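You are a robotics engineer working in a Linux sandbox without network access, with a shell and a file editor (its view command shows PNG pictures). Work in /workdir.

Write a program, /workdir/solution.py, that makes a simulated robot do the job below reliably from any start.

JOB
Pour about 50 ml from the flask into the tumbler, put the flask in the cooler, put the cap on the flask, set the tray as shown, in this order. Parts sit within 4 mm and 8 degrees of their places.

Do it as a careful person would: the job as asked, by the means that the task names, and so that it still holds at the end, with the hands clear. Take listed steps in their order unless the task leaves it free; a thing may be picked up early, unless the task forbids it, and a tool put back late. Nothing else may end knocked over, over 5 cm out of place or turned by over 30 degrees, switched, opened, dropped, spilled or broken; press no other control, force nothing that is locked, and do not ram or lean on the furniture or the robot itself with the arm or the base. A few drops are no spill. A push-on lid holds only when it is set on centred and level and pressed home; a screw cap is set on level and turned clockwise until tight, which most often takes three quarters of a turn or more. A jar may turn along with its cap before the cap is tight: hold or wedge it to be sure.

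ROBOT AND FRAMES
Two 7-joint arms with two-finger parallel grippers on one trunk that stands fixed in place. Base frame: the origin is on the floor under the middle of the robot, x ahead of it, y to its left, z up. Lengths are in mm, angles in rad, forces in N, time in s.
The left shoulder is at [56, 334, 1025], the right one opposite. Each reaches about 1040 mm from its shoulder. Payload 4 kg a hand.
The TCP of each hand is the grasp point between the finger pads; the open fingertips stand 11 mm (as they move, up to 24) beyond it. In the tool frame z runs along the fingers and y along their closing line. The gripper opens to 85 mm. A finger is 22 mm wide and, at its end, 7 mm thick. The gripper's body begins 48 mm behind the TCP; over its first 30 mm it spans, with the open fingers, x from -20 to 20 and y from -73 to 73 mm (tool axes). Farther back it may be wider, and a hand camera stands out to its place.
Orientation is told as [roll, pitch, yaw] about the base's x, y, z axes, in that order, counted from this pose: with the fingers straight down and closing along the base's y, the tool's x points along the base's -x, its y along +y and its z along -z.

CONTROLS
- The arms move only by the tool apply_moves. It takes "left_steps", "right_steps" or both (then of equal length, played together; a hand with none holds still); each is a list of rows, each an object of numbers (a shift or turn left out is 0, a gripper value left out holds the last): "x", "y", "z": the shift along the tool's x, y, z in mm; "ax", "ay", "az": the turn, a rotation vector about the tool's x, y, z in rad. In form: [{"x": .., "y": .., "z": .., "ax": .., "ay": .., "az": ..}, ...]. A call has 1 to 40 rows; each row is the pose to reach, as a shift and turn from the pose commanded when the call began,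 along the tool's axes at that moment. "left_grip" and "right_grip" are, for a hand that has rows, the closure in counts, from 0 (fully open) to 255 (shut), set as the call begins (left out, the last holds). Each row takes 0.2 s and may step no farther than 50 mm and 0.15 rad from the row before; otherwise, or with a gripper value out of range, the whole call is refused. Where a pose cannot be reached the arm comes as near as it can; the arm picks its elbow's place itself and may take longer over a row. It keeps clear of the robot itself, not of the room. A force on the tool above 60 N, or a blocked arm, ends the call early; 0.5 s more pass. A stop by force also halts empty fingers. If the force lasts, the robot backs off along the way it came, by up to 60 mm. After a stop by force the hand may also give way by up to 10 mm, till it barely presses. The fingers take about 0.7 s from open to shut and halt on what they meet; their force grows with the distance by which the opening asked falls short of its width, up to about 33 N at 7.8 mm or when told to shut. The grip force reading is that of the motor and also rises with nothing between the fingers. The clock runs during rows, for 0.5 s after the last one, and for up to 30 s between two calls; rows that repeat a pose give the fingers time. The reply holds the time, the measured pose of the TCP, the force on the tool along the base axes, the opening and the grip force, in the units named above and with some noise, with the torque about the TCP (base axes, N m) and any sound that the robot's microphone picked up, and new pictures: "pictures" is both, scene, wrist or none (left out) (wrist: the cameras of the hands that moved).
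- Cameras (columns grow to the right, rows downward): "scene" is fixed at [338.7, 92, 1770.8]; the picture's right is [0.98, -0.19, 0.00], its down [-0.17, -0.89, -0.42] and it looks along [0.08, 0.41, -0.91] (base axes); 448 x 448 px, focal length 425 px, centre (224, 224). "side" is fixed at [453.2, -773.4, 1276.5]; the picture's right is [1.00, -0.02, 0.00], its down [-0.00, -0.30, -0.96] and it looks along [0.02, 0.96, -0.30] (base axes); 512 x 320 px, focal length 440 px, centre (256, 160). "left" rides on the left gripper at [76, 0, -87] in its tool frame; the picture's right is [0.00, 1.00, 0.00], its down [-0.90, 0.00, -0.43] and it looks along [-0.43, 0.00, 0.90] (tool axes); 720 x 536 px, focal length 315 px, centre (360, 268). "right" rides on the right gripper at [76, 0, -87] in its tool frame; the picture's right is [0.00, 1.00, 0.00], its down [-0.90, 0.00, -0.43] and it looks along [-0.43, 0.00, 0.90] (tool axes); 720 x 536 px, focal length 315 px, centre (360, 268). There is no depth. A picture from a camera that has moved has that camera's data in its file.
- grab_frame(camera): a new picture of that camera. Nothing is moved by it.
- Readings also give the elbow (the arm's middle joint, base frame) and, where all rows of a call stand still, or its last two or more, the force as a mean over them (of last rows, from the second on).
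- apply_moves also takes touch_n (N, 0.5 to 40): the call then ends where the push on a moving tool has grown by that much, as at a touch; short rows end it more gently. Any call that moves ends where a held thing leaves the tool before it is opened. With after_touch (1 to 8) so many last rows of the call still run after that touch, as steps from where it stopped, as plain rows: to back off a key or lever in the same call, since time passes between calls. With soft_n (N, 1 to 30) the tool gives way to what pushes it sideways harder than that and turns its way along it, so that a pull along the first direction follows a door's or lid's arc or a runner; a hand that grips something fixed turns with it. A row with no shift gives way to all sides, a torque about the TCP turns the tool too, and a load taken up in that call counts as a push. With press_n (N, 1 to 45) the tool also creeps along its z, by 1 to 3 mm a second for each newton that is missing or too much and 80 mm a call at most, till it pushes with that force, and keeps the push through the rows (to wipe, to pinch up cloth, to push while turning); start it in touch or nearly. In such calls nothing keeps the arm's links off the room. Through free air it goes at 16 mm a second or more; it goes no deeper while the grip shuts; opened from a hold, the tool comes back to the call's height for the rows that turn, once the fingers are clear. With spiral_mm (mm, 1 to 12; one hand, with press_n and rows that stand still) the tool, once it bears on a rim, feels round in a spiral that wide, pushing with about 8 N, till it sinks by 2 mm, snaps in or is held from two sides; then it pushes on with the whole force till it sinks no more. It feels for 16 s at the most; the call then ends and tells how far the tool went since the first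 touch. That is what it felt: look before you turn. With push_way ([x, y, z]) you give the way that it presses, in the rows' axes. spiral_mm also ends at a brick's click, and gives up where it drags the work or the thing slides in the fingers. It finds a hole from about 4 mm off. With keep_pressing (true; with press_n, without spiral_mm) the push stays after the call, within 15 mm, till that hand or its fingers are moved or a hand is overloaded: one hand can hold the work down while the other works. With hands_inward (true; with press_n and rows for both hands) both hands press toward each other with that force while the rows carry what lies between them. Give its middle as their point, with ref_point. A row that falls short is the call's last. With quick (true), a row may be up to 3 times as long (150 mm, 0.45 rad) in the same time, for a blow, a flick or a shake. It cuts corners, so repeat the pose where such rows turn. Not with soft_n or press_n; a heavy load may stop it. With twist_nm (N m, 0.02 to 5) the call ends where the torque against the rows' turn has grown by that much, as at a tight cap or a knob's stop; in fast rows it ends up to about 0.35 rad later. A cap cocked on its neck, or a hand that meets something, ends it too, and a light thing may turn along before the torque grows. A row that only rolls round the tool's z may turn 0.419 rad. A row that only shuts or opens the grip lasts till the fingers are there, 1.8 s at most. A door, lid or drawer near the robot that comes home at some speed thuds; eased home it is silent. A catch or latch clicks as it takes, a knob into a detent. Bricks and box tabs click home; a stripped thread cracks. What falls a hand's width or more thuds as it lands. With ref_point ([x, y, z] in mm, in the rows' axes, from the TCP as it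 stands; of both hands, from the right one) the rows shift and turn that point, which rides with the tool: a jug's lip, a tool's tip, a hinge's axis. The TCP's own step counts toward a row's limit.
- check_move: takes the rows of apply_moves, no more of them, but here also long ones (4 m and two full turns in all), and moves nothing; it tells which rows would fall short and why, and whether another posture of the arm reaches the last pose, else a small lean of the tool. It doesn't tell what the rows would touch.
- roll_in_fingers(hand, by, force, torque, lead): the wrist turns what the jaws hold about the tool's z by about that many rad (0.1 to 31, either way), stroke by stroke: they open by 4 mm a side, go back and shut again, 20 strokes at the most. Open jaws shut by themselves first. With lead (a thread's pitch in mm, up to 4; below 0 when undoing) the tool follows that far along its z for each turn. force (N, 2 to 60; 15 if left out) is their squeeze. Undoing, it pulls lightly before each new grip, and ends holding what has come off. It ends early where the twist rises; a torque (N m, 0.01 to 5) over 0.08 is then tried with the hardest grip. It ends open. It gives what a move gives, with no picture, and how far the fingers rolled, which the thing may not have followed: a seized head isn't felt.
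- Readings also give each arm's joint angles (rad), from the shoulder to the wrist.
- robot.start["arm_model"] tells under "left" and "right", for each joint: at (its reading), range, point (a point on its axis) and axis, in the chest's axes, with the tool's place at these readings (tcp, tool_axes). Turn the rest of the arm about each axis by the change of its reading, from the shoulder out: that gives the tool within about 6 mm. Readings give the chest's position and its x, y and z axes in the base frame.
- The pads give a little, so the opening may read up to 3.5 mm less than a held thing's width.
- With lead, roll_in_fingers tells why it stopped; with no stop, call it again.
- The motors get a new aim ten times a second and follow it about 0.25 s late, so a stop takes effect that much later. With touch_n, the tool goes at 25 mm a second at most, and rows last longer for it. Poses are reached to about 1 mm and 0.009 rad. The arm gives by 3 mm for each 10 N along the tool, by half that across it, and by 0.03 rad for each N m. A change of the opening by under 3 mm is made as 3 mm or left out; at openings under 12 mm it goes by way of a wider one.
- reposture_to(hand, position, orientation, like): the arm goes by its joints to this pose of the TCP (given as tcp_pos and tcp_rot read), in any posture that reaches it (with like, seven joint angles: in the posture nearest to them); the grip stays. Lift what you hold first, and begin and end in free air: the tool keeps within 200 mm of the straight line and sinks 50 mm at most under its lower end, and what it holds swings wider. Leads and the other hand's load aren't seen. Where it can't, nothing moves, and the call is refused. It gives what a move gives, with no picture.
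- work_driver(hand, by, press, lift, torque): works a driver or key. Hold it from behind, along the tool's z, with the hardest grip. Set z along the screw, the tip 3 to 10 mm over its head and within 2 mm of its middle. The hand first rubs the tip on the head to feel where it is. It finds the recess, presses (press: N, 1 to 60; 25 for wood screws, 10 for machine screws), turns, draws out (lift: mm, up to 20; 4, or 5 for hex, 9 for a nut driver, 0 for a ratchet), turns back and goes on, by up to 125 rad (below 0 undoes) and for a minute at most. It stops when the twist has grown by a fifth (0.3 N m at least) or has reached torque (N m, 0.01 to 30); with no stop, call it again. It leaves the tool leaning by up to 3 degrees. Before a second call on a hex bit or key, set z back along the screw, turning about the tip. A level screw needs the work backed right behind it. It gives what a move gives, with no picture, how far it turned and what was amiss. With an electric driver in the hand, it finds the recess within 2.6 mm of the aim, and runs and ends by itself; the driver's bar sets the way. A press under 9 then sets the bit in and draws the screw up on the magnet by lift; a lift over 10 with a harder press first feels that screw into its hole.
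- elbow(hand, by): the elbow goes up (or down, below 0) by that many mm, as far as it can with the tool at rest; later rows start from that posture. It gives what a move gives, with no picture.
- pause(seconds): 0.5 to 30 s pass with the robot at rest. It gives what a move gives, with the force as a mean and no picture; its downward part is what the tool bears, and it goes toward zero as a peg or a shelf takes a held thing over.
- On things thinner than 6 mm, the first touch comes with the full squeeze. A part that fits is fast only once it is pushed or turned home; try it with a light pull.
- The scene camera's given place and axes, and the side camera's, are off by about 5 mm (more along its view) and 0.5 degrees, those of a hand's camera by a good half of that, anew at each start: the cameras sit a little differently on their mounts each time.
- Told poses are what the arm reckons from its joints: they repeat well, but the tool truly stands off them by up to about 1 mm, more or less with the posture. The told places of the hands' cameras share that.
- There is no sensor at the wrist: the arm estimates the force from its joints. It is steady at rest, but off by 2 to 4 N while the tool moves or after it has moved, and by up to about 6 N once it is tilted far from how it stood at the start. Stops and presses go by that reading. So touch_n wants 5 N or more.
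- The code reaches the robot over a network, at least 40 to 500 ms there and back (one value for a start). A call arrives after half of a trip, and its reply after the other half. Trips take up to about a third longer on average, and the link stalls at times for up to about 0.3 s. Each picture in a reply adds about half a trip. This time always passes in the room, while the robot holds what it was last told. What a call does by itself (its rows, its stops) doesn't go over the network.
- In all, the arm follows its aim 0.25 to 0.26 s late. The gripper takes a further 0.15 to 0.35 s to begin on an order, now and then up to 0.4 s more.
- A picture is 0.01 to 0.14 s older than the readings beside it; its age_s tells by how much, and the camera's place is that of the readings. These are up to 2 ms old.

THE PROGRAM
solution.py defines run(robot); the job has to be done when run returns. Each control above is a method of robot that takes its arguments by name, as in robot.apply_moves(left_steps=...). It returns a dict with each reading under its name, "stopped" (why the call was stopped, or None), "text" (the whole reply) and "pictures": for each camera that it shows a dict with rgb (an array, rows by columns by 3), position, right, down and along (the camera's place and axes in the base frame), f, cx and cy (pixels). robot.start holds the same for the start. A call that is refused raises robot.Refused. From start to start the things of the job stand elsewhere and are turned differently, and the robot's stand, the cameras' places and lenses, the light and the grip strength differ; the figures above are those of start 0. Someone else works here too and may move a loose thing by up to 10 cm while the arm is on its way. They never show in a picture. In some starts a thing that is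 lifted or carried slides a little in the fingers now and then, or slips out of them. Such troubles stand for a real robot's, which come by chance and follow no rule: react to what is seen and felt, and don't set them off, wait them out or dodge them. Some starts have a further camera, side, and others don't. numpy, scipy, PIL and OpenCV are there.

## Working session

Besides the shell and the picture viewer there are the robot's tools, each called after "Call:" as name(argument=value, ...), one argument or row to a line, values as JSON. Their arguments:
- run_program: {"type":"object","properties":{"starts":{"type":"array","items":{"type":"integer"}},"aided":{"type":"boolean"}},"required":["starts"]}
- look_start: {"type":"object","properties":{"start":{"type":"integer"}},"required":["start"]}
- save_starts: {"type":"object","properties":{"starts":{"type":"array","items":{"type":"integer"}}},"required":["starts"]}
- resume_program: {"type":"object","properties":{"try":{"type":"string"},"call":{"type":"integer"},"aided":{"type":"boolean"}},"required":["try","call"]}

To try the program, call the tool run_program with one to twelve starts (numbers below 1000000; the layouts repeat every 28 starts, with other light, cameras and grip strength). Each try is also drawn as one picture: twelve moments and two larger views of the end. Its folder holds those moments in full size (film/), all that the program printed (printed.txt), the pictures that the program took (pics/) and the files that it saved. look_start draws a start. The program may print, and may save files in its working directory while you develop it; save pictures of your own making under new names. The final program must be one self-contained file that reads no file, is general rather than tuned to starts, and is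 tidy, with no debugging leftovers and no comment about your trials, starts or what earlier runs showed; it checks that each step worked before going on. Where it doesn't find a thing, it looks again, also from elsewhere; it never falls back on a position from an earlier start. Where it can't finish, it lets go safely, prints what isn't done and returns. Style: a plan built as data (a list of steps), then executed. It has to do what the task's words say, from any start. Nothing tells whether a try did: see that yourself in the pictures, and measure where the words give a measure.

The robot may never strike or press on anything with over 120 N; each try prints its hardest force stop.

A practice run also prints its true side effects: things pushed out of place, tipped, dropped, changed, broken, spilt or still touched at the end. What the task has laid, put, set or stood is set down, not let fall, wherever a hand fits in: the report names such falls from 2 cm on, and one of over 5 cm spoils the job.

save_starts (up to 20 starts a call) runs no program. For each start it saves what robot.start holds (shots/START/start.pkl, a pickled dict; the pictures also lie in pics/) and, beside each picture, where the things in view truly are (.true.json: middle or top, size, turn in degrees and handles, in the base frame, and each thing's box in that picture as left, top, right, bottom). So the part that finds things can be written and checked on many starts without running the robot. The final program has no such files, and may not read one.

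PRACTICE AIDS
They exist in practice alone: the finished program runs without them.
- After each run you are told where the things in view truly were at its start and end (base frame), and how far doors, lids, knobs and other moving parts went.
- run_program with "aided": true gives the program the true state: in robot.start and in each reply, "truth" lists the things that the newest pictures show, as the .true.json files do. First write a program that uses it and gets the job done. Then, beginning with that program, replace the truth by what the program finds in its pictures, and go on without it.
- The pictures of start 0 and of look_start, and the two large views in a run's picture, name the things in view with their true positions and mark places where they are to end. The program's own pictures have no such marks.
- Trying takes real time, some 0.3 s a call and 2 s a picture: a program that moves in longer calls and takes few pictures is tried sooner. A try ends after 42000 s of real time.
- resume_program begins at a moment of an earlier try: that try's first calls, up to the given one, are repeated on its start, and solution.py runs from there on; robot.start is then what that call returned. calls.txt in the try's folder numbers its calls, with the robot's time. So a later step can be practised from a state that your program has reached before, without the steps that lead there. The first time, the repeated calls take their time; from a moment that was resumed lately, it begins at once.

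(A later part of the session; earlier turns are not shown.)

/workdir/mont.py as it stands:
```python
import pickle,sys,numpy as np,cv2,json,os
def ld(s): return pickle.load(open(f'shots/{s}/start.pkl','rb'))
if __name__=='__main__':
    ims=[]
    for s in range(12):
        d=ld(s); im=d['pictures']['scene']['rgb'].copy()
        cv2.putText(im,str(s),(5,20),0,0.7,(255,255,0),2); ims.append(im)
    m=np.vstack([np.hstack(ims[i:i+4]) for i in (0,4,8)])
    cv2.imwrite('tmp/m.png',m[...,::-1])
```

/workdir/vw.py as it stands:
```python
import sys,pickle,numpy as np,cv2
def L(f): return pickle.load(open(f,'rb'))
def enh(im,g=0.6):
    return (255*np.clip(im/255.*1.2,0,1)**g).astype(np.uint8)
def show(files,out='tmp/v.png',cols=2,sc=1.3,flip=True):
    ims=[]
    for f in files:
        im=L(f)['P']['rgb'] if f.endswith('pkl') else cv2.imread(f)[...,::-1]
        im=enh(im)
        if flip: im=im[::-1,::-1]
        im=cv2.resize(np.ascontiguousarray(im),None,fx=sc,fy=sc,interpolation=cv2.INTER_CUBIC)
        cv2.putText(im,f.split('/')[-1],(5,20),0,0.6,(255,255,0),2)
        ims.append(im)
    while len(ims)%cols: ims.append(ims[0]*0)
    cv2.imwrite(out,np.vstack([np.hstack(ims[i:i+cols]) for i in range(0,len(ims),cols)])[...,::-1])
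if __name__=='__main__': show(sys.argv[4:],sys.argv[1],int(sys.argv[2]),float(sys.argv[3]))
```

```bash
cd /workdir && cat src/e_motion.py src/f_scene.py
```

```text
# ---------------------------------------------------------------- moving the arms

UPPER_ARM, FOREARM = 421.0, 314.0
NEAREST, FARTHEST, STEEPEST = 285.0, 712.0, 0.22
CAMERA, GAZE = np.array([76.0, 0.0, -87.0]), np.array([-0.24, 0.0, 0.97])
LEVELS = (0, 60, 100, 130, 160, 200, 240, 290, 340, 400)


class Trouble(Exception):
    """A step cannot go on as it was planned."""


def hand_pose(pos, heading, lean, roll=0.0):
    """Camera side toward `heading`, fingers leaning that way by `lean` and sideways by `roll`."""
    return frame(pos, Rotation.from_euler("ZYX", [heading, -lean, np.pi + roll]).as_matrix())


def heading_of(pose):
    return np.arctan2(pose[0, 1], -pose[1, 1])


def reach_band(height):
    """Least and greatest level distance of the wrist from the shoulder; the upper arm never stands upright."""
    over_elbow = height - UPPER_ARM * np.cos(STEEPEST)
    past_elbow, near, far = np.sqrt(np.maximum(
        np.square([FOREARM, NEAREST, FARTHEST]) - np.square([over_elbow, height, height]), 0))
    return max(UPPER_ARM * np.sin(STEEPEST) + past_elbow, near), far


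def blend(a, b, t, turn=None):
    """The pose part way from a to b, turning about the vertical by `turn` in all."""
    turn = wrap(heading_of(b) - heading_of(a)) if turn is None else turn
    rest = rotvec_of(a.T @ frame(rot=-UP * turn) @ b)
    rot = frame(rot=UP * turn * t) @ frame(rot=a[:3, :3]) @ frame(rot=rest * t)
    return frame(a[:3, 3] + (b[:3, 3] - a[:3, 3]) * t, rot[:3, :3])


def stride(a, b, step, swing):
    """How many rows it takes from a to b."""
    return max(gap(a, b) / step, np.linalg.norm(rotvec_of(a.T @ b)) / swing)


def paced(poses, step, swing, ease=0):
    """Evenly timed poses along a chain of poses, easing in and out over `ease` rows."""
    lengths = np.r_[0, np.cumsum([stride(a, b, step, swing) + 1e-6 for a, b in zip(poses, poses[1:])])]
    for count in itertools.count(max(1, int(np.ceil(lengths[-1])))):
        speed = np.minimum(1, np.minimum(np.arange(1, count + 1), np.arange(count, 0, -1)) / (ease + 1))
        if speed.sum() >= lengths[-1]:
            break
    out = []
    for s in np.cumsum(speed) / speed.sum() * lengths[-1]:
        i = min(np.searchsorted(lengths, s) - 1, len(poses) - 2)
        out.append(blend(poses[i], poses[i + 1], (s - lengths[i]) / (lengths[i + 1] - lengths[i])))
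    return out


def clearance(poses, points, bodies, cap=15.0):
    """The least distance, up to cap, of points carried through the poses from the bodies and the table."""
    cloud = np.vstack([apply(pose, points) for pose in poses])
    least = min(cap, cloud[:, 2].min() - TABLE)
    for body in bodies:
        least = min(least, body.distance(cloud, cap).min())
    return least


def crowding(poses, points, bodies):
    """A cost for each part of the bodies that the points come near; infinite if they all but touch."""
    cloud = np.vstack([apply(pose, points) for pose in poses])
    cost = 0.0
    for body in bodies:
        local = unapply(body.pose, cloud)
        for part in body.parts:
            near = local[((local - part.middle) ** 2).sum(1) < (part.reach + 12) ** 2]
            least = part.distance(near).min(initial=12)
            if least < 1:
                return np.inf
            cost += 1.5 * (1 - least / 12) ** 2
    return cost


class Arm:
    """One arm: what it can reach, and its moves, grip and camera."""

    def __init__(self, robot, state, name):
        self.robot, self.state, self.name = robot, state, name
        model = robot.start["arm_model"][name]
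        self.shoulder = np.add(model["point"][1], robot.start["chest position"])
        self.length = np.linalg.norm(np.subtract(model["tcp"], model["point"][5]))
        self.sense = np.sign(model["axis"][0][2])
        self.aim = self.pose
        self.camera = Camera()
        self.held = None
        self.heard = []

    @property
    def pose(self):
        return tool_pose(self.state, self.name)

    @property
    def opening(self):
        return self.state[self.name + "_grip_width"]

    @property
    def joints(self):
        return self.state[self.name + "_joint angles"]

    @property
    def home(self):
        bearing = 0.5 * np.sign(self.shoulder[1])
        return hand_pose(self.shoulder + (450 * np.cos(bearing), 450 * np.sin(bearing), 110), bearing, 0.0)

    def wrist(self, pose):
        return pose[:3, 3] - self.length * pose[:3, 2] - self.shoulder

    def bearing(self, pose):
        wrist = self.wrist(pose)
        return np.arctan2(wrist[1], wrist[0])

    def elbow(self, pose):
        """The elbow's highest place for a pose, from the shoulder."""
        wrist = self.wrist(pose)
        d = np.linalg.norm(wrist)
        cosine = np.clip((UPPER_ARM ** 2 + d ** 2 - FOREARM ** 2) / (2 * UPPER_ARM * d), -1, 1)
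        return UPPER_ARM * (wrist / d * cosine + unit(UP - wrist * wrist[2] / d ** 2) * np.sqrt(1 - cosine ** 2))

    def twist(self, pose):
        """The heading counted from the arm's own direction: about what the wrist joints have to turn."""
        return wrap(heading_of(pose) - self.bearing(pose))

    def strain(self, pose):
        """0 for a pose well within reach, 1 at the limit."""
        wrist = self.wrist(pose)
        flat = np.linalg.norm(wrist[:2])
        low, high = reach_band(wrist[2])
        if not low <= flat <= high:
            return np.inf
        bend = np.arccos(np.clip(unit(wrist - self.elbow(pose)) @ pose[:3, 2], -1, 1))
        return max(0, 1 - (high - flat) / 60, 0.6 - (flat - low) / 80, (bend - 1.55) / 0.4, 0.7 - 1.5 * bend,
                   (abs(self.twist(pose)) - 1.3) / 1.1, (abs(self.bearing(pose)) - 1.6) / 0.6)

    def within_reach(self, pose):
        """The pose, moved level toward or away from the shoulder as far as the reach asks."""
        wrist = self.wrist(pose)
        flat = np.linalg.norm(wrist[:2])
        low, high = reach_band(wrist[2])
        return shifted(pose, [*(wrist[:2] / flat * (np.clip(flat, low + 1, high - 1) - flat)), 0])

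    def bulk(self, opening=None, held=None):
        points = hand_skin(round(self.opening if opening is None else opening))
        return points if held is None else np.vstack([points, apply(held.pose, held.skin())])

    def route(self, goal, points, bodies, via):
        """The lowest clear way to the goal as legs (up, across, down), each a chain of poses; or None."""
        start = self.aim
        turn = self.bearing(goal) - self.bearing(start) + self.twist(goal) - self.twist(start)
        need = min(12, clearance([start, goal], points, bodies) - 1)
        for detour, level in itertools.product((False, True), LEVELS):
            a, b = (raised(pose, max(0, TABLE + level - pose[2, 3])) for pose in (start, goal))
            count = int(max(abs(turn) / 0.25, stride(a, b, 30, 0.25), 6 * detour)) + 1
            across = [blend(a, b, t, turn) for t in np.linspace(0, 1, count + 1)]
            if detour:
                pull = np.array([*(via - across[count // 2][:3, 3])[:2], 0])
                across = [shifted(pose, pull * np.sin(np.pi * i / count)) for i, pose in enumerate(across)]
            legs = [[self.within_reach(pose) for pose in paced(leg, 12, 0.08)]
                    for leg in ([start, a], across, [b, goal]) if stride(leg[0], leg[-1], 1, 0.01) > 1]
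            chain = [goal] + sum(legs, [])
            if clearance(chain[::5], points, bodies) >= need and clearance(chain, points, bodies) >= need:
                return legs
        return None

    def call(self, control, **arguments):
        try:
            reply = getattr(self.robot, control)(**arguments)
        except self.robot.Refused as refusal:
            raise Trouble(f"{control} was refused: {refusal}") from refusal
        self.state.update({key: value for key, value in reply.items() if key in self.state})
        return reply

    def rows(self, poses):
        back = inverse(self.aim)
        return [dict(zip(("x", "y", "z", "ax", "ay", "az"), map(float, (*step[:3, 3], *rotvec_of(step)))))
                for step in (back @ pose for pose in poses)]

    def can_follow(self, poses):
        reply = self.call("check_move", **{self.name + "_steps": self.rows(poses)})
        return "short" not in reply["text"]

    def play(self, poses, opening=None, **options):
        """One call through the given poses. Rows count from the commanded pose, so that is kept track of."""
        if opening is not None:
            options[self.name + "_grip"] = int(np.clip(round((85.7 - opening) / 0.337), 0, 255))
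        reply = self.call("apply_moves", **{self.name + "_steps": self.rows(poses)}, **options)
        plain = not reply["stopped"] and "press_n" not in options and stride(poses[-1], self.pose, 4, 0.02) < 1
        self.aim = blend(poses[-1], self.pose, min(0.8, 0.2 + gap(self.aim, poses[-1]) / 300) if plain else 1.0)
        return reply

    def follow(self, legs, step=45.0, swing=0.13, ease=1, **options):
        """Go through chains of poses, slowing down at the end of each; gives the last reply."""
        poses = [self.aim]
        for leg in legs:
            poses += paced([poses[-1], *leg], step, swing, ease)
        poses = poses[1:] + poses[-1:]
        while True:
            count = sum(1 for _ in itertools.takewhile(
                lambda pose: np.linalg.norm(rotvec_of(self.aim.T @ pose)) < 2.9, poses[:40]))
            reply = self.play(poses[:count], **options)
            if reply["stopped"] or count == len(poses) or stride(self.aim, poses[count], 50, 0.15) > 1:
                return reply
            poses = poses[count:]

    def move(self, goal, step=20.0, **options):
        """Go straight to the goal; tells whether nothing stopped the hand."""
        return not self.follow([[goal]], step, 0.06, **options)["stopped"]

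    def grip(self, opening):
        self.play([self.aim], opening)

    def unwind(self):
        """Go home by the joints, into the posture with the elbow up and the wrist in mid-range."""
        home = self.home
        if self.pose[2, 3] < home[2, 3] - 30:
            self.move(self.within_reach(raised(self.aim, home[2, 3] - 20 - self.aim[2, 3])), 40)
        rot = Rotation.from_matrix(home[:3, :3] @ np.diag([-1.0, 1.0, -1.0])).as_euler("xyz")
        self.call("reposture_to", hand=self.name, position=home[:3, 3].tolist(), orientation=rot.tolist(),
                  like=[float(self.sense * self.bearing(home)), 0.3, 0.0, 1.3, 0.0, 1.55, 0.0])
        self.aim = self.pose

    def lift_elbow(self):
        sunk = self.shoulder[2] + self.elbow(self.pose)[2] - self.state[self.name + "_elbow"][2]
        if sunk > 30:
            self.call("elbow", hand=self.name, by=float(sunk))
            self.aim = blend(self.aim, self.pose, 0.5)

    def view(self):
        picture = self.call("grab_frame", camera=self.name)["pictures"][self.name]
        return View(picture, self.camera, Body("hand", hand_parts(round(self.opening, 1)), self.pose))

    def vantages(self, spot, distance, heading=None):
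        """(cost, pose) for pictures of a spot from about that far, with the camera about that way round."""
        own = np.arctan2(*(spot - self.shoulder)[1::-1])
        out = []
        for turn, lean in itertools.product(np.arange(-6, 7) * 0.3, (0.0, 0.25, 0.5, 0.75)):
            pose = hand_pose((0, 0, 0), own + turn, lean)
            pose = shifted(pose, spot - apply(pose, CAMERA + GAZE * distance))
            near = self.within_reach(pose)
            off = 0.1 * abs(turn) if heading is None else abs(wrap(own + turn - heading))
            out.append((gap(pose, near) / distance * 5 + self.strain(near) + 0.7 * off + 0.6 * abs(lean - 0.2), near))
        return sorted(out, key=lambda choice: choice[0])


# ---------------------------------------------------------------- keeping track of the things

# What stands on the table, the easiest to tell first.
LOOSE = ("block", "cup", "pot", "cap", "lid", "saucer", "saucer", "tumbler", "flask", "picks")
# What stands in the block, and where.
IN_BLOCK = (("handle", (-18, 0, 5)), ("stirrer", (22, -24, 5)), ("stirrer", (22, 24, 5)))


class Scene:
    """Where everything is, and the looking that keeps this true."""

    def __init__(self, robot):
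        self.robot = robot
        state = dict(robot.start)
        self.arms = [Arm(robot, state, name) for name in ("left", "right")]
        self.workers = self.arms
        self.tray = self.table = self.leaflet = self.room = None
        self.loose, self.seated = [], {}
        self.level = 0.0

    def things(self, *without):
        bodies = [self.tray, self.leaflet, *self.loose, *self.seated.values()]
        return [body for body in bodies if body and body not in without]

    def obstacles(self, *without):
        return self.things(*without) + [self.room]

    def go(self, arm, goal, opening=None):
        """Take the hand, and what it holds, to the goal on a clear way."""
        for other in self.arms:
            if other is not arm and gap(other.pose, other.home) > 20 and gap(goal, arm.home) > 20:
                self.go(other, other.home)
        arm.lift_elbow()
        points = arm.bulk(max(arm.opening, opening or 0), arm.held)
        legs = arm.route(goal, points, self.obstacles(), apply(self.tray.pose, (0, -150, 0)))
        if legs is None:
            raise Trouble("there is no clear way for the hand")
        pace = (30.0, 0.1, 2) if arm.held else (45.0, 0.13, 1)
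        reply = arm.follow(legs, *pace, opening=opening)
        if reply["stopped"] or stride(arm.pose, goal, 8, 0.04) > 1:
            raise Trouble(f"the hand did not arrive ({reply['stopped'] or 'out of reach'})")

    def look(self, spot, distance, heading=None, arms=None):
        """A picture of the spot from about that far."""
        choices = [(cost + gap(arm.pose, pose) / 1500, arm, pose)
                   for arm in arms or self.workers for cost, pose in arm.vantages(spot, distance, heading)]
        for _, arm, pose in sorted(choices, key=lambda choice: choice[0]):
            if clearance([pose], arm.bulk(85), self.obstacles()) >= 14:
                self.go(arm, pose, 85.0)
                return arm.view()
        raise Trouble("there is no free place to look from")

    def spot_tray(self):
        """The tray, roughly: in the scene camera's pictures from before and after the arms go home, else from the hands."""
        camera = Camera()
        views = [View(self.robot.start["pictures"]["scene"], camera)]
        for arm in sorted(self.arms, key=lambda arm: gap(arm.pose, arm.home)):
            arm.unwind()
        views.append(View(self.robot.grab_frame(camera="scene")["pictures"]["scene"], camera))
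        for arm, inward in [(None, 0), *itertools.product(self.arms, (0.0, 0.7, 1.3))]:
            if arm:
                swing = -UP * inward * np.sign(arm.shoulder[1])
                lookout = arm.within_reach(turned(turned(arm.home, arm.home[:3, 1] * -0.5, arm.home[:3, 3] + UP * 310),
                                                  swing, arm.shoulder))
                arm.move(lookout, 40)
                views = [arm.view()]
                arm.move(arm.home, 40)
            learn_grey(views)
            merit, tray = max((search("tray", [view], upright(520, 0, TABLE), (330, 700), np.arange(36) * np.pi / 36)[0]
                               for view in views), key=lambda found: found[0])
            if merit > 0.42:
                facing_away = tray.pose[:2, 1] @ tray.pos[:2] > 0
                return tray if facing_away else tray.at(tray.pose @ upright(0, 0, 0, np.pi))
        raise Trouble("the tray is not to be seen")

    def survey(self):
        """Find the tray, calibrate the hands' cameras on it, and find the rest."""
        self.tray = self.spot_tray()
        self.room = make("unexplored", self.tray.pose)
        reach = {arm: np.linalg.norm((arm.shoulder - self.tray.pos)[:2]) for arm in self.arms}
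        self.workers = [arm for arm in self.arms if reach[arm] <= max(800, min(reach.values()))]
        views = []
        for arm in self.workers:
            own = np.arctan2(*(self.tray.pos - arm.shoulder)[1::-1])
            views += [self.look(self.tray.pos, 320, own + turn, [arm]) for turn in (1.3, 0, -1.3)]
            for side in (1, -1):
                middle = apply(self.tray.pose, (side * 300, 0, 0))
                if arm is min(self.workers, key=lambda worker: np.linalg.norm(worker.shoulder - middle)):
                    views += [self.look(apply(self.tray.pose, (side * 310, y, 0)), 360,
                                        yaw_of(self.tray.pose) + np.pi / 2 + side * turn, [arm])
                              for y, turn in ((-50, 0.6), (130, -0.6))]
        learn_grey(views, apply(self.tray.pose, [(side * x, y, 0) for side in (1, -1)
                                                 for x in range(180, 401, 20) for y in range(-120, 101, 20)]))
        rough = search("tray", views, self.tray.pose, (40, 40), np.linspace(-0.09, 0.09, 13))[0][1]
        self.tray, backing = calibrate(rough, views)
        if backing < 0.6:
            raise Trouble("the tray does not look as it should")
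        turns = np.linspace(-0.28, 0.28, 29)
        self.table = search("table", views, self.tray.pose @ upright(0, 50, 0), (90, 90), turns)[0][1]
        leaflet = search("leaflet", views, self.tray.pose @ upright(0, 140, 0), (130, 70), turns)[0][1]
        self.leaflet = fit(leaflet, views, (4, 4, 0, 0, 0, 0.03), [self.tray], reach=8.0)[0]
        for kind in LOOSE:
            self.find(kind, views)
        self.room = make("neighbours", self.table.pose)

    def recognise(self, kind, views, middle, half):
        """Enter the thing among the loose ones if the views show it."""
        found = candidates("juice" if kind == "flask" else kind, views, middle, half, self.things())
        if not found or found[0][1] < 0.33 or found[0][0] + 2 * found[0][1] < 1.35:
            return None
        body = found[0][2]
        if kind == "flask":
            self.level = body.pos[2] - TABLE
            body = filled_flask(raised(body.pose, -self.level), self.level)
        self.loose.append(body)
        if kind == "block":
            for name, place in IN_BLOCK:
                part = make(name, body.pose @ upright(*place))
                self.loose.append(fit(part, best_views(part, views, [body]), (1, 1, 0, 0, 0, 0), [body])[0])
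        return body

    def find(self, kind, views, near=None):
        """Search the views, then new ones from round the place given, then new ones of the whole table."""
        views = list(views)
        whole = self.table.pose, (445, 210)
        stations = [(apply(self.table.pose, (x, y, 0)), turn, whole) for turn in (0.7, -0.7)
                    for x, y in ((330, -110), (330, 110), (0, -150), (-330, -110), (-330, 110))]
        if near is not None:
            stations = [(near, turn, (upright(*near[:2], TABLE), (130, 130))) for turn in (0, 0.9, -0.9)] + stations
        body = self.recognise(kind, views, *whole) if views else None
        for spot, turn, region in stations:
            if body:
                return body
            views = views[-5:] + [self.look(spot, 330, yaw_of(self.table.pose) + np.pi / 2 + turn)]
            body = self.recognise(kind, views, *region)
        if not body:
            raise Trouble(f"the {kind} is not to be seen")
        return body

    def refit_tray(self, view, *others):
        """Correct the tray's place, and that of all that sits on it, by a close picture."""
        tray, backing = fit(self.tray, [view], (1.5, 1.5, 0.5, 0, 0, 0.003), self.things(self.tray) + list(others), reach=2.5)
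        if backing > 0.45:
            change = tray.pose @ inverse(self.tray.pose)
            for body in (self.tray, *self.seated.values()):
                body.pose = change @ body.pose
        return backing > 0.45

    def confirm(self, body, views, reach=4.0):
        """Correct a standing thing's place by close pictures; tells whether it is there."""
        turn = {"flask": 0.05, "handle": 0.02, "block": 0.02}.get(body.kind, 0)
        tilt = {"stirrer": 0.02, "handle": 0.01}.get(body.kind, 0)
        found, backing = fit(body, views, (2.5, 2.5, 0.4, tilt, tilt, turn), self.things(body),
                             pivot=body.pos, reach=reach)
        if backing > 0.38:
            body.pose = found.pose
        return backing > 0.38

    def find_again(self, body):
        """Look for a loose thing that is no longer where it was."""
        self.loose.remove(body)
        return self.find(body.kind, [], body.pos)
```

```bash
cd /workdir && cat src/g_job.py src/z_plan.py t_dbg.py t_run.py lg.py
```

```text
# ---------------------------------------------------------------- handling the things

class Grip(NamedTuple):
    """How a kind of thing is held: its width, and how high above its foot the fingertips are."""
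    width: float
    tip: float
    leans: tuple = (0.0, 0.2, 0.35, 0.5)
    rolls: tuple = (0.0,)
    faces: int = 0


GRIPS = {"flask": Grip(50.0, 56.5, (0.785, 0.65), faces=4), "cap": Grip(36.8, 4.0), "saucer": Grip(57.4, 7.0),
         "cup": Grip(53.5, 48.0), "tumbler": Grip(53.2, 48.0), "pot": Grip(57.0, 14.0), "lid": Grip(17.2, 15.0),
         "picks": Grip(27.0, 20.0), "stirrer": Grip(12.2, 87.0),
         "handle": Grip(20.6, 154.0, (0.0, 0.2, 0.35), (-0.3, 0.3), faces=2)}


def height_of(body):
    return body.skin()[:, 2].max()


def headings(kind, pose):
    faces = GRIPS[kind].faces
    return yaw_of(pose) + np.pi / 2 + np.arange(faces or 24) * 2 * np.pi / (faces or 24)


def grasp_pose(kind, pose, heading, lean, roll):
    grip = GRIPS[kind]
    if kind == "handle":
        hand = hand_pose(apply(pose, (0, 0, 165)), heading, lean, roll)
        return hand @ frame((0, 0, 165 - grip.tip - fingertip(grip.width)))
    height = grip.tip + fingertip(grip.width) * np.cos(lean) + 11 * np.sin(lean)
    return hand_pose(apply(pose, (0, 0, height)), heading, lean)


def seating_pose(held, place, heading):
    """The hand's pose, about that way round, that stands the held thing upright on the place."""
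    yaw = heading - heading_of(inverse(held.pose))
    faces = GRIPS[held.kind].faces
    if faces:
        yaw = yaw_of(place) + np.round((yaw - yaw_of(place)) * faces / (2 * np.pi)) * 2 * np.pi / faces
    return upright(*place[:3, 3], yaw) @ inverse(held.pose)


class Job(Scene):
    """Picking up, setting down and pressing home."""

    def cheapest(self, arm, options, points, obstacles):
        """Of the options, each a list of poses, the (cost, poses) with the least strain and crowding."""
        best = np.inf, None
        for strain, poses in sorted(((max(map(arm.strain, poses)), poses) for poses in options), key=lambda o: o[0]):
            if strain < min(best[0], 1.0):
                cost = strain + 0.1 * abs(arm.twist(poses[0])) + crowding(poses, points, obstacles)
                best = min(best, (cost, poses), key=lambda option: option[0])
        return best

    def plan_seating(self, arm, held, place, rim, *without):
        poses = (seating_pose(held, place, heading) for heading in headings(held.kind, place))
        return self.cheapest(arm, [[pose, raised(pose, rim + 10), raised(pose, rim + 35)] for pose in poses],
                             arm.bulk(GRIPS[held.kind].width + 8), self.obstacles(*without))

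    def plan_grasp(self, body, place, rim, further_cost=None):
        """The arm, its grasp and the pose above it that suit both ends of the move best."""
        grip, best = GRIPS[body.kind], (np.inf, None, None)
        rise = height_of(body) - grip.tip + 14 if body.kind != "flask" else 95
        for lean, roll, arm in itertools.product(grip.leans, grip.rolls, self.workers):
            cost = 1.2 * abs(lean - grip.leans[0])
            if cost < best[0]:
                poses = (grasp_pose(body.kind, body.pose, heading, lean, roll) for heading in headings(body.kind, body.pose))
                taking, poses = self.cheapest(arm, [[pose, raised(pose, rise), raised(pose, rise / 2)] for pose in poses],
                                              arm.bulk(grip.width + 12), self.obstacles(body))
                cost += taking
            if cost < best[0]:
                held = body.at(inverse(poses[0]) @ body.pose)
                cost += self.plan_seating(arm, held, place, rim, body)[0]
                cost += further_cost(arm, held) if further_cost and cost < best[0] else 0
                best = min(best, (cost, arm, poses), key=lambda option: option[0])
        if best[1] is None:
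            raise Trouble(f"no hand can get at the {body.kind}")
        return best[1], *best[2][:2]

    def watch(self, arm):
        """A picture, and by it where the held thing sits in the fingers now."""
        view = arm.view()
        hand = view.hand.pose
        body = arm.held.at(hand @ arm.held.pose)
        steady, slid = (fit(body, [view], sigma, (), hand[:3, :3], hand[:3, 3], reach)
                        for sigma, reach in (((0.7, 0.5, 0.7, 0.006, 0.012, 0.006), 2.0), ((4, 0.6, 5, 0.015, 0.1, 0.015), 9.0)))
        found, backing = slid if slid[1] > steady[1] + 0.08 else steady
        if backing > 0.3:
            arm.held.pose = inverse(hand) @ found.pose
        return view

    def holds(self, arm):
        return abs(arm.opening - GRIPS[arm.held.kind].width + 1.5) < 4

    def take(self, body, place, rim, further_cost=None):
        """Pick a loose thing up so that it can be set on the place; gives the arm."""
        grip = GRIPS[body.kind]
        for _ in range(5):
            arm, grasp, above = self.plan_grasp(body, place, rim, further_cost)
            planned = body.pose
            self.go(arm, above, grip.width + 12)
            if not self.confirm(body, [arm.view()], 8.0):
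                body = self.find_again(body)
                continue
            if gap(planned, body.pose) > 4:
                continue
            grasp = body.pose @ inverse(planned) @ grasp
            arm.move(raised(grasp, above[2, 3] - grasp[2, 3]))
            if arm.move(grasp, 5.0, touch_n=8):
                planned = body.pose
                if self.confirm(body, [arm.view()]) and gap(planned, body.pose) < 3:
                    arm.held = body.at(inverse(arm.pose) @ body.pose)
                    arm.held.pose[1, 3] -= (apply(arm.held.pose, (0, 0, grip.tip + 8)))[1] * (body.kind != "handle")
                    arm.grip(0.0)
                    if self.holds(arm):
                        self.loose.remove(body)
                        self.watch(arm)
                        arm.move(raised(arm.aim, body.pos[2] - TABLE > 2 and 42 or 18), 8.0)
                        return arm
                    arm.held = None
                    arm.grip(grip.width + 12)
            arm.move(raised(arm.aim, above[2, 3] - arm.aim[2, 3]))
        raise Trouble(f"the {body.kind} could not be grasped")

    def foot(self, arm):
        return apply(arm.pose, arm.held.pos)

    def seat(self, arm, step):
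        """Set the held thing into its seat and let go."""
        cost, poses = self.plan_seating(arm, arm.held, self.place(step), step.rim)
        if poses is None:
            raise Trouble(f"the {step.kind} cannot be brought to its place")
        heading = heading_of(poses[0])
        self.go(arm, raised(poses[0], step.rim + 13))
        for attempt in range(4):
            for height in (step.rim + 5, step.rim + 2):
                view = self.watch(arm)
                self.refit_tray(view, arm.held.at(view.hand.pose @ arm.held.pose))
                arm.move(raised(seating_pose(arm.held, self.place(step), heading), height), 5.0)
            arm.move(raised(seating_pose(arm.held, self.place(step), heading), -1.0), 1.5, touch_n=6)
            self.watch(arm)
            if self.foot(arm)[2] - self.place(step)[2, 3] < step.proud + 1.8:
                break
            arm.move(raised(seating_pose(arm.held, self.place(step), heading), step.rim + 5), 5.0)
        body = arm.held.at(arm.pose @ arm.held.pose)
        arm.held = None
        arm.grip(GRIPS[step.kind].width + 8)
        self.seated[step.name] = body
        arm.move(raised(arm.aim, height_of(body) - GRIPS[step.kind].tip + 14))
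        self.confirm(body, [arm.view()])

    def place(self, step):
        base = self.seated[step.on] if step.on else self.tray
        return upright(*apply(base.pose, step.at), yaw_of(base.pose))

    def pick(self, kind):
        return min((body for body in self.loose if body.kind == kind), key=lambda body: gap(body.pose, self.tray.pose))

    def press(self, arm, step):
        body = self.seated[step.name]
        top = apply(body.pose, (0, 0, height_of(body)))
        options = [[hand_pose(top + UP * (height + fingertip(0)), heading, 0.0) for height in (0, 12)]
                   for heading in headings(step.kind, body.pose)]
        cost, poses = self.cheapest(arm, options, arm.bulk(0), self.obstacles(body))
        if poses is None:
            raise Trouble(f"the {step.kind} cannot be pressed")
        arm.grip(0.0)
        self.go(arm, poses[1])
        arm.move(raised(poses[0], -3), 2.0, touch_n=6)
        for force in (15, 30, 45):
            arm.play([arm.aim] * 8, press_n=force)
        arm.move(raised(arm.aim, 35))
        arm.grip(60.0)
        self.confirm(body, [arm.view()])

    def put(self, step):
        self.seat(self.take(self.pick(step.kind), self.place(step), step.rim), step)


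# ---------------------------------------------------------------- the plan

class Put(NamedTuple):
    """A thing goes to `at` on the tray or on an earlier step's thing, past a rim that high."""
    name: str
    kind: str
    on: str
    at: tuple
    rim: float
    proud: float = 0.0


PLAN = [
    Put("flask in the cooler", "flask", "", (*SEATS["cooler"], FLOOR), 32),
    Put("cap on the flask", "cap", "flask in the cooler", (0, 0, 124), 14, 8),
    Put("far saucer", "saucer", "", (*SEATS["far saucer"], FLOOR), 5),
    Put("near saucer", "saucer", "", (*SEATS["near saucer"], FLOOR), 5),
    Put("cup on the far saucer", "cup", "far saucer", (0, 0, 12), 4),
    Put("tumbler on the near saucer", "tumbler", "near saucer", (0, 0, 12), 4),
    Put("plum pot", "pot", "", (*SEATS["pot"], FLOOR), 5),
    Put("lid on the pot", "lid", "plum pot", (0, 0, 29.5), 6.5, 5),
    Put("toothpick pot", "picks", "", (*SEATS["picks"], FLOOR), 12),
    Put("far stirrer", "stirrer", "", (*SEATS["far tube"], FLOOR), 28),
    Put("near stirrer", "stirrer", "", (*SEATS["near tube"], FLOOR), 28),
    Put("handle", "handle", "", (0, 0, FLOOR), 18, 8),
]

import pickle,sys,traceback,time
np.set_printoptions(precision=1,suppress=True,linewidth=200)
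LOG=[]; VIEWS=[]; JOB=[None]
_call=Arm.call
def call(self,control,**a):
    r=_call(self,control,**a)
    extra={k:v for k,v in r.items() if not k.startswith(('left','right','chest')) and k not in('text','pictures','truth','time_s') and v}
    tail=[l for l in r['text'].split('\n') if not l.startswith(('left','right','chest','time_s','truth'))]
    LOG.append(dict(n=len(LOG),arm=self.name,control=control,opt={k:v for k,v in a.items() if 'steps' not in k},rows=len(a.get(self.name+'_steps',())),t=r.get('time_s'),pose=self.pose,open=self.opening,force=self.state[self.name+'_wrist_force'],q=self.joints,extra=extra,tail=tail,truth=r.get('truth'),by=[f.name for f in traceback.extract_stack()[-6:-1]]))
    return r
Arm.call=call
_view=Arm.view
def view(self):
    v=_view(self); j=JOB[0]
    VIEWS.append(dict(n=len(LOG)-1,png=cv2.imencode('.png',v.rgb)[1],told=v.told.copy(),f=v.f,centre=v.centre,side=self.name,hand=v.hand.pose,open=self.opening,mount=self.camera.mount,grey=self.camera.grey,level=j.level,
      things=[(b.kind,b.pose.copy()) for b in j.things()],held=self.held and (self.held.kind,self.held.pose.copy()),by=[f.name for f in traceback.extract_stack()[-4:-1]]))
    v.n=len(VIEWS)-1
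    return v
Arm.view=view
_fit=fit; FITS=[]
def fit(body,views,sigma,*a,**k):
    b,s=_fit(body,views,sigma,*a,**k)
    FITS.append(dict(kind=body.kind,views=[getattr(v,'n',-1) for v in views],before=body.pose.copy(),after=b.pose.copy(),s=s,sigma=sigma,by=traceback.extract_stack()[-2].name))
    return b,s
def save(): pickle.dump(dict(log=LOG,views=VIEWS,fits=FITS),open('dbg.pkl','wb'))
def run(robot):
    job=JOB[0]=Job(robot)
    try:
        job.survey()
        for step in PLAN:
            try:
                arm=job.take(job.pick(step.kind),job.place(step),step.rim); job.seat(arm,step)
                if step.proud: job.press(arm,step)
                print(step.name,unapply(job.place(step),job.seated[step.name].pos),len(LOG))
            except Trouble as e:
                print(step.name,'TROUBLE',e); break
    finally: save()
from dev import *
import sys
np.set_printoptions(precision=1)
class Dbg:
    def __init__(s,r):
        s.r=r; d=L(f'runs/{r}/dbg.pkl'); s.log,s.views,s.fits=d['log'],d['views'],d['fits']
    def view(s,i):
        e=s.views[i]; c=Camera(); c.mount=e['mount']; c.grey=e['grey']; T=e['told']
        v=View(dict(rgb=cv2.imdecode(e['png'],1),position=T[:3,3],right=T[:3,0],down=T[:3,1],along=T[:3,2],f=e['f'],cx=e['centre'][0]+.5,cy=e['centre'][1]+.5),c,Body('hand',hand_parts(round(e['open'],1)),e['hand']))
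        v.things=[s.body(k,p,e) for k,p in e['things']]; v.held=e['held'] and s.body(e['held'][0],e['hand']@e['held'][1],e); return v
    def body(s,k,p,e): return filled_flask(p,e['level']) if k=='flask' else make(k,p)
    def show(s,a,b):
        for e in s.log[a:b]:
            by=[x for x in e['by'] if x not in('play','follow','call','view','<module>')][-2:]
            o=f"{e['n']} {e['arm'][0]} {'/'.join(by)} "
            if e['control']=='grab_frame':
                i=[k for k,v in enumerate(s.views) if v['n']==e['n']]; o+=f'view{i}'
                for f in s.fits:
                    if f['views']==i: d=inverse(f['before'])@f['after']; o+=f" {f['kind']} {f['s']:.2f} {f['after'][:3,3]-f['before'][:3,3]} {np.degrees(np.linalg.norm(rotvec_of(d))):.1f}d"
            else: o+=f"{e['control'] if e['control']!='apply_moves' else ''} {e['opt'] or ''} {e['pose'][:3,3]} w{e['open']} F{e['force']} {e['extra'] or ''}"
            print(o)
    def pics(s,idx,cols=3,sc=.9,crop=None,over=True):
        ims=[]
        for i in idx:
            v=s.view(i); F=[f for f in s.fits if f['views']==[i]]
            B=[s.body(f['kind'],f['after'],s.views[i]) for f in F if f['kind']!='tray'][-1:] if over else []
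            im=overlay(v,B,[t for t in v.things if not B or gap(t.pose,B[0].pose)>9],sc=sc,crop=crop,flip=True); cv2.putText(im,str(i),(5,20),0,.7,(255,255,0),2); ims.append(im)
        grid(ims,cols)
if __name__=='__main__':
    D=Dbg(sys.argv[1]); a=list(map(int,sys.argv[2:]))
    for x,y in zip(a[::2],a[1::2]): D.show(x,y)
```

```bash
cd /workdir && cat dev.py c8.py truth.py; python3 truth.py | head -60; ls runs runs/010_start3 runs/006_start6
```

```text
import glob,pickle,os
exec(''.join(open(f).read() for f in sorted(glob.glob('/workdir/src/*.py'))),globals())
from vw import L,enh
def loadview(f,mounts):
    d=L(f); st=d['st']; P=d['P']
    h=min(('left','right'),key=lambda h:np.linalg.norm(np.array(st[h+'_tcp_pos'])-P['position']))
    v=View(P,mounts[h],Body('hand',hand_parts(st[h+'_grip_width']),tool_pose(st,h))); v.name=f; v.side=h; v.truth=d.get('truth')
    return v
def overlay(v,bodies,others=(),sc=2,crop=None,match=None,flip=False):
    im=cv2.resize(enh(v.rgb),None,fx=sc,fy=sc,interpolation=cv2.INTER_CUBIC); allp=[]
    for b in bodies:
        if b.kind=='hand': px=v.project(b.lines(v.eye)[:,:3]); w=np.ones(len(px))
        else:
            t=Trace(v,b,[o for o in others if o is not b],3); px=t.pixels
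            if not len(t): continue
            o,w=t.match(1.5); w=w*(np.abs(o)<1)
        allp.append(px)
        for p,k in zip(px,w):
            if np.abs(p).max()<5000: cv2.circle(im,tuple(np.round(((p+.5)*sc-.5)*16).astype(int).tolist()),14,(0,255,0) if k>.5 else (255,0,255),-1,cv2.LINE_AA,4)
    if crop:
        p=np.vstack(allp or [np.array([[360,280.]])]); c=((p.min(0)+p.max(0))/2*sc).astype(int); im=cv2.getRectSubPix(im,(crop,crop) if np.isscalar(crop) else crop,tuple(map(float,c)))
    return im[::-1,::-1].copy() if flip else im
def grid(ims,cols,out='tmp/v.png'):
    h=max(i.shape[0] for i in ims); w=max(i.shape[1] for i in ims)
    ims=[np.pad(i,((0,h-i.shape[0]+2),(0,w-i.shape[1]+2),(0,0))) for i in ims]
    while len(ims)%cols: ims.append(ims[0]*0)
    cv2.imwrite(out,np.vstack([np.hstack(ims[i:i+cols]) for i in range(0,len(ims),cols)])[...,::-1])
np.set_printoptions(precision=2,suppress=True,linewidth=160)
import copy
class Sub(Body):
    def __init__(s,body,i,code):
        p=copy.copy(body.parts[i]); p.edges=code; s.kind=body.kind; s.parts=[p]; s.pose=body.pose; s.full=body
    def hides(s,p,e,m): return s.full.hides(p,e,m)
def dimcols(t,sub):
    """columns: dx,dy,dr(bottom),dz,dr(top) in the part's frame"""
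    part=sub.parts[0]; T=sub.pose@part.pose; p=unapply(T,t.points); push=t.push@T[:3,:3]
    q=np.maximum(np.abs(p[:,:2])-part.half+.0,0)*np.sign(p[:,:2])
    if part.r==0 or (part.wall and part.wall>part.r and part.edges in 'iIfF'):
        a=np.abs(p[:,:2])-part.half; q=(a>=a.max(1,keepdims=True))*np.sign(p[:,:2])
    n=unit(q); u=(p[:,2]-part.z0)/(part.z1-part.z0); r=(push[:,:2]*n).sum(1)
    return push[:,0],push[:,1],r,push[:,2],u
def survey(run):
    d=L(f'runs/{run}/data.pkl'); mounts={h:Camera() for h in('left','right')}; V=[]; T={}
    for e in d:
        for t in e.get('truth') or []:
            p=t.get('centre',t.get('top'))
            if p is not None and not any(k[0]==t['name'] and np.linalg.norm(np.subtract(k[1],p))<5 for k in T): T[(t['name'],tuple(p))]=t
        if e['name']=='scene': S=View(e['P'],Camera()); continue
        h=e['side']; v=View(e['P'],mounts[h],Body('hand',hand_parts(e['st'][h+'_grip_width']),tool_pose(e['st'],h))); v.name=e['name']; v.side=h; V.append(v)
    return S,V,list(T.values()),mounts
NAMES={'bamboo drinks tray':'tray','flask':'flask','tumbler':'tumbler','cap':'cap','smoked plum pot':'pot','wooden pot lid':'lid','toothpick pot':'picks','blue tea cup':'cup','wooden saucer':'saucer','drink stirrer':'stirrer','carrying handle':'handle','drilled block':'block'}
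def truebodies(T):
    out=[]
    for t in T:
        k=NAMES.get(t['name'])
        if k: out.append(make(k,upright(*t['centre'][:2],745 if k in('stirrer','handle') else 740,np.radians(t['yaw']+(90 if k=='block' else 0)))))
    return out
def calibrated(r):
    S,V,T,m=survey(r); mm,tp,told=L('tmp/cal.pkl')[r]
    for h in m: m[h].mount[:]=mm[h]
    for v,t in zip(V,told): v.told=t
    B=[b for b in truebodies(T) if b.kind!='tray']+[make('tray',tp)]
    for t in T:
        if t['name']=='leaflet' and abs(unapply(tp,t['centre'])[0])<300: B.append(make('leaflet',upright(*t['centre'][:2],740,np.radians(t['yaw']))@upright(0,-96,0))); break
    return S,V,B,make('tray',tp)
RUNS=sorted(os.path.basename(os.path.dirname(f)) for f in glob.glob('/workdir/runs/*/data.pkl'))
from lg import *
np.set_printoptions(precision=2)
D=Dbg('010_start3')
m={h:Camera() for h in('left','right')}
for h,x in L('tmp/ba.pkl')[0].items(): m[h].mount=x
def one(p,pose): return Body('f',[p],pose)
sets=[([D.view(10),D.view(11)],upright(617,-476,740,np.radians(-7))),([D.view(15),D.view(16)],upright(696,-130,748,np.radians(7))),([loadview(f'runs/006_start6/f{i}.pkl',m) for i in(0,1,2)],upright(556,-337.5,740,np.radians(-29)))]
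ims=[]
for V,pose in sets:
    for r in (13,13.5,14):
        b,s=fit(one(Prism(115,116,r,edges='d',clear=True),pose),V,(2,2,3,0,0,0),reach=3.); print('neck',r,b.pos-pose[:3,3],'%.2f'%s,end=' | ')
    print()
    b,s=fit(one(Prism(115,116,13.9,edges='d',clear=True),pose),V,(2,2,0,0,0,0),reach=3.); pose=b.pose
    for v in V[-2:]:
        B=[one(Prism(115,116,13.9,edges='d',clear=True),pose),one(Prism(137,138,14,edges='t',clear=True),pose),one(Prism(87,88,9,half=(16,16),edges='t',clear=True),pose)]
        k=np.linalg.norm(v.eye-pose[:3,3]-UP*100)/45
        v.rgb=np.clip((v.rgb.astype(float)-40)*1.5,0,255).astype(np.uint8)
        ims.append(overlay(v,B,sc=k,crop=620,flip=True))
grid(ims,3)
import json,glob,numpy as np
from mont import ld
def things(s):
    T={}
    for f in glob.glob(f'shots/{s}/pics/*.true.json'):
        for t in json.load(open(f))['things']:
            p=t.get('centre',t.get('top'))
            if p is None: continue
            T[(t['name'],tuple(p))]=t
    return [T[k] for k in sorted(T)]
if __name__=='__main__':
  names=['flask','tumbler','cap','smoked plum pot','wooden pot lid','toothpick pot','blue tea cup','wooden saucer','drink stirrer','carrying handle','leaflet']
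  for s in range(28):
    d=ld(s); T=things(s)
    tr=[t for t in T if t['name']=='bamboo drinks tray'][0]
    a=np.radians(tr['yaw']);R=np.array([[np.cos(a),-np.sin(a)],[np.sin(a),np.cos(a)]]);c=np.array(tr['centre'][:2])
    o=f"{s} {'S' if 'side' in d['pictures'] else '-'} tray{c.astype(int).tolist()} {tr['yaw']:.0f} z{tr['foot_top_z'][0]:.0f} "
    for n in names:
        for t in T:
            if t['name']==n:
                p=R.T@(np.array(t['centre'][:2])-c)
                o+=f" {n.split()[-1][:4] if 'pot' not in n else n[:4]}({p[0]:.0f},{p[1]:.0f})"
                if n in('carrying handle','leaflet'): o+=f"@{(t['yaw']-tr['yaw']+180)%360-180:.0f}"
    print(o)
0 S tray[483, 486] -47 z740  flas(231,-128) tumb(308,-42) cap(133,-132) smok(223,-28) wood(275,196) toot(370,5) cup(-285,213) sauc(-228,-108) sauc(-239,-15) stir(-324,-66) stir(-325,-18) hand(-364,-43)@2
1 S tray[458, -474] -137 z740  flas(286,202) tumb(222,-71) smok(201,52) wood(371,156) toot(341,42) cup(-321,197) sauc(-208,57) sauc(-421,-52) stir(-304,-59) stir(-308,-12) hand(-345,-39)@4 leaf(-23,226)@0
2 S tray[421, 479] -49 z740  flas(322,15) tumb(380,114) cap(274,-72) smok(202,4) wood(255,182) toot(190,107) cup(-217,106) sauc(-224,-86) sauc(-217,16) stir(-353,76) stir(-342,123) hand(-387,107)@-12 leaf(-25,260)@4
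3 S tray[647, -86] -81 z740  flas(381,-91) tumb(199,-97) smok(295,-52) wood(360,119) toot(206,20) cup(-240,270) sauc(-222,-25) sauc(-208,60) stir(-291,41) stir(-286,89) hand(-328,70)@-7
4 S tray[665, -54] -80 z740  flas(317,-148) tumb(190,-138) cap(381,-179) smok(268,-28) wood(344,133) toot(384,-27) cup(-280,210) sauc(-232,-37) sauc(-195,101) stir(-322,-6) stir(-321,41) hand(-361,18)@-1
5 S tray[570, -95] -90 z740  flas(360,-114) tumb(263,-64) cap(143,-138) smok(271,21) wood(374,25) toot(-33,-125) cup(-206,53) sauc(-127,-155) sauc(-207,-36) stir(-329,-12) stir(-333,36) hand(-371,9)@5
6 S tray[670, -45] -90 z740  flas(293,-114) tumb(201,-42) smok(210,43) wood(338,150) toot(343,-44) cup(-289,207) sauc(-208,-48) sauc(-387,114) stir(-306,-61) stir(-307,-13) hand(-347,-38)@1
7 S tray[661, -35] -90 z740  flas(317,62) tumb(410,-59) cap(222,-80) smok(408,60) wood(201,24) toot(312,-18) cup(-292,142) sauc(-209,-102) sauc(-214,11) stir(-333,-40) stir(-329,8) hand(-371,-12)@-5
8 S tray[479, -484] -135 z740  flas(377,-134) tumb(-1,-144) smok(231,-13) wood(374,-5) toot(197,-124) cup(-217,40) sauc(-203,-71) sauc(-419,-59) stir(-297,-25) stir(-296,22) hand(-337,-1)@0 leaf(-13,221)@1
9 S tray[523, -427] -137 z740  flas(324,109) tumb(256,-67) cap(121,-132) smok(214,12) wood(389,-30) toot(62,-149) cup(-410,42) sauc(-202,-105) sauc(-207,44) stir(-284,-19) stir(-285,29) hand(-325,5)@0 leaf(-50,215)@3
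10 S tray[620, -45] -90 z740  flas(275,-93) tumb(196,-87) cap(408,-127) smok(220,-7) wood(335,162) toot(353,-63) cup(-331,169) sauc(-145,-143) sauc(-202,-41) stir(-315,-44) stir(-315,4) hand(-355,-20)@0
11 S tray[484, -480] -134 z740  flas(252,32) tumb(196,-108) smok(286,-166) wood(380,73) toot(312,16) cup(-302,103) sauc(-204,-41) sauc(-198,56) stir(-304,-84) stir(-295,-37) hand(-338,-53)@-11
12 S tray[648, -35] -84 z740  flas(422,-14) tumb(308,169) smok(215,20) wood(294,-89) toot(220,-81) cup(-229,148) sauc(-206,9) sauc(-299,196) stir(-282,-17) stir(-274,31) hand(-318,13)@-10
13 S tray[633, -30] -93 z740  flas(239,-57) tumb(361,-80) smok(362,32) wood(202,53) toot(295,43) cup(-400,-4) sauc(-200,35) sauc(-300,136) stir(-271,-107) stir(-271,-59) hand(-311,-83)@1
14 S tray[575, -158] -89 z740  flas(298,-95) tumb(189,-78) smok(383,169) wood(203,112) toot(303,138) cup(-197,-5) sauc(-205,-98) sauc(-432,-36) stir(-304,-28) stir(-305,20) hand(-344,-5)@2
15 S tray[679, -49] -90 z740  flas(338,-99) tumb(206,-102) smok(205,50) wood(314,-6) toot(353,103) cup(-323,115) sauc(-221,-108) sauc(-214,42) stir(-314,-57) stir(-321,-10) hand(-357,-40)@9
16 S tray[456, 473] -46 z740  flas(296,201) tumb(189,43) smok(245,-70) wood(392,-87) toot(279,53) cup(-219,41) sauc(-210,-62) sauc(-326,185) stir(-293,-45) stir(-292,3) hand(-333,-20)@-2
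17 S tray[610, -91] -100 z740  flas(406,-63) tumb(343,37) cap(189,97) smok(249,200) wood(306,120) toot(255,-48) cup(-324,145) sauc(-207,-97) sauc(-213,16) stir(-306,-94) stir(-324,-49) hand(-352,-86)@22
18 S tray[668, -82] -88 z740  flas(310,59) tumb(243,-42) smok(408,50) wood(210,50) toot(371,148) cup(-239,196) sauc(-242,-110) sauc(-408,-14) stir(-236,13) stir(-238,60) hand(-277,35)@3
19 S tray[490, -467] -133 z740  flas(245,-84) tumb(-57,-138) smok(132,-150) wood(207,15) toot(349,61) cup(-192,82) sauc(-212,-98) sauc(-397,-24) stir(-264,70) stir(-268,118) hand(-305,90)@5 leaf(20,217)@-2
20 S tray[631, -96] -90 z740  flas(220,-98) tumb(386,57) cap(403,-56) smok(201,17) wood(295,177) toot(-101,-130) cup(-310,173) sauc(-235,-122) sauc(-227,2) stir(-343,-66) stir(-335,-19) hand(-378,-36)@-10 leaf(-3,211)@-1
21 S tray[622, -104] -93 z740  flas(291,22) tumb(212,-8) smok(287,-89) wood(333,118) toot(66,-135) cup(-315,146) sauc(-194,-109) sauc(-237,-8) stir(-327,-37) stir(-328,11) hand(-368,-15)@2
22 S tray[578, -93] -83 z740  flas(201,-56) tumb(402,98) smok(360,-81) wood(335,170) toot(250,46) cup(-229,319) sauc(-209,79) sauc(-386,189) stir(-292,49) stir(-286,97) hand(-329,78)@-7
23 S tray[619, -126] -89 z740  flas(219,-36) tumb(282,46) cap(360,-51) smok(343,193) wood(380,47) toot(292,-31) cup(-243,232) sauc(-406,-42) sauc(-202,-34) stir(-284,17) stir(-278,64) hand(-320,46)@-7
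24 S tray[478, -462] -126 z740  flas(321,-181) tumb(325,137) cap(233,-116) smok(226,-27) wood(342,0) toot(409,-137) cup(-207,239) sauc(-260,-49) sauc(-206,69) stir(-329,18) stir(-331,66) hand(-369,41)@3 leaf(77,225)@-10
25 S tray[610, -86] -93 z740  flas(314,-71) tumb(220,-31) cap(431,-62) smok(387,59) wood(223,57) toot(344,160) cup(-270,182) sauc(-222,-91) sauc(-206,15) stir(-293,-60) stir(-298,-13) hand(-335,-42)@6 leaf(35,221)@5
26 S tray[627, -47] -96 z740  flas(303,-92) tumb(211,-90) smok(222,70) wood(367,1) toot(253,234) cup(-418,-25) sauc(-215,-26) sauc(-316,129) stir(-292,-117) stir(-297,-69) hand(-335,-98)@6
27 S tray[620, -95] -90 z740  flas(335,-103) tumb(226,-133) smok(233,-40) wood(391,32) toot(268,172) cup(-292,192) sauc(-245,-66) sauc(-233,57) stir(-332,-32) stir(-336,16) hand(-374,-11)@5 leaf(0,224)@0
runs:
003_start6
004_start6
005_start6
006_start6
007_start0
007_start1
007_start3
007_start5
008_start3
009_start0
009_start1
009_start14
009_start3
010_start3

runs/006_start6:
calls.txt
f0.pkl
f1.pkl
f2.pkl
f3.pkl
f4.pkl
f5.pkl
film
film.png
fl.pkl
fl2.pkl
p62.pkl
p64.pkl
p66.pkl
p68.pkl
p70.pkl
p72.pkl
p74.pkl
p76.pkl
p78.pkl
p80.pkl
p82.pkl
ph70.pkl
ph78.pkl
pics
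printed.txt
solution.py

runs/010_start3:
calls.txt
dbg.pkl
film
film.png
pics
printed.txt
solution.py
```

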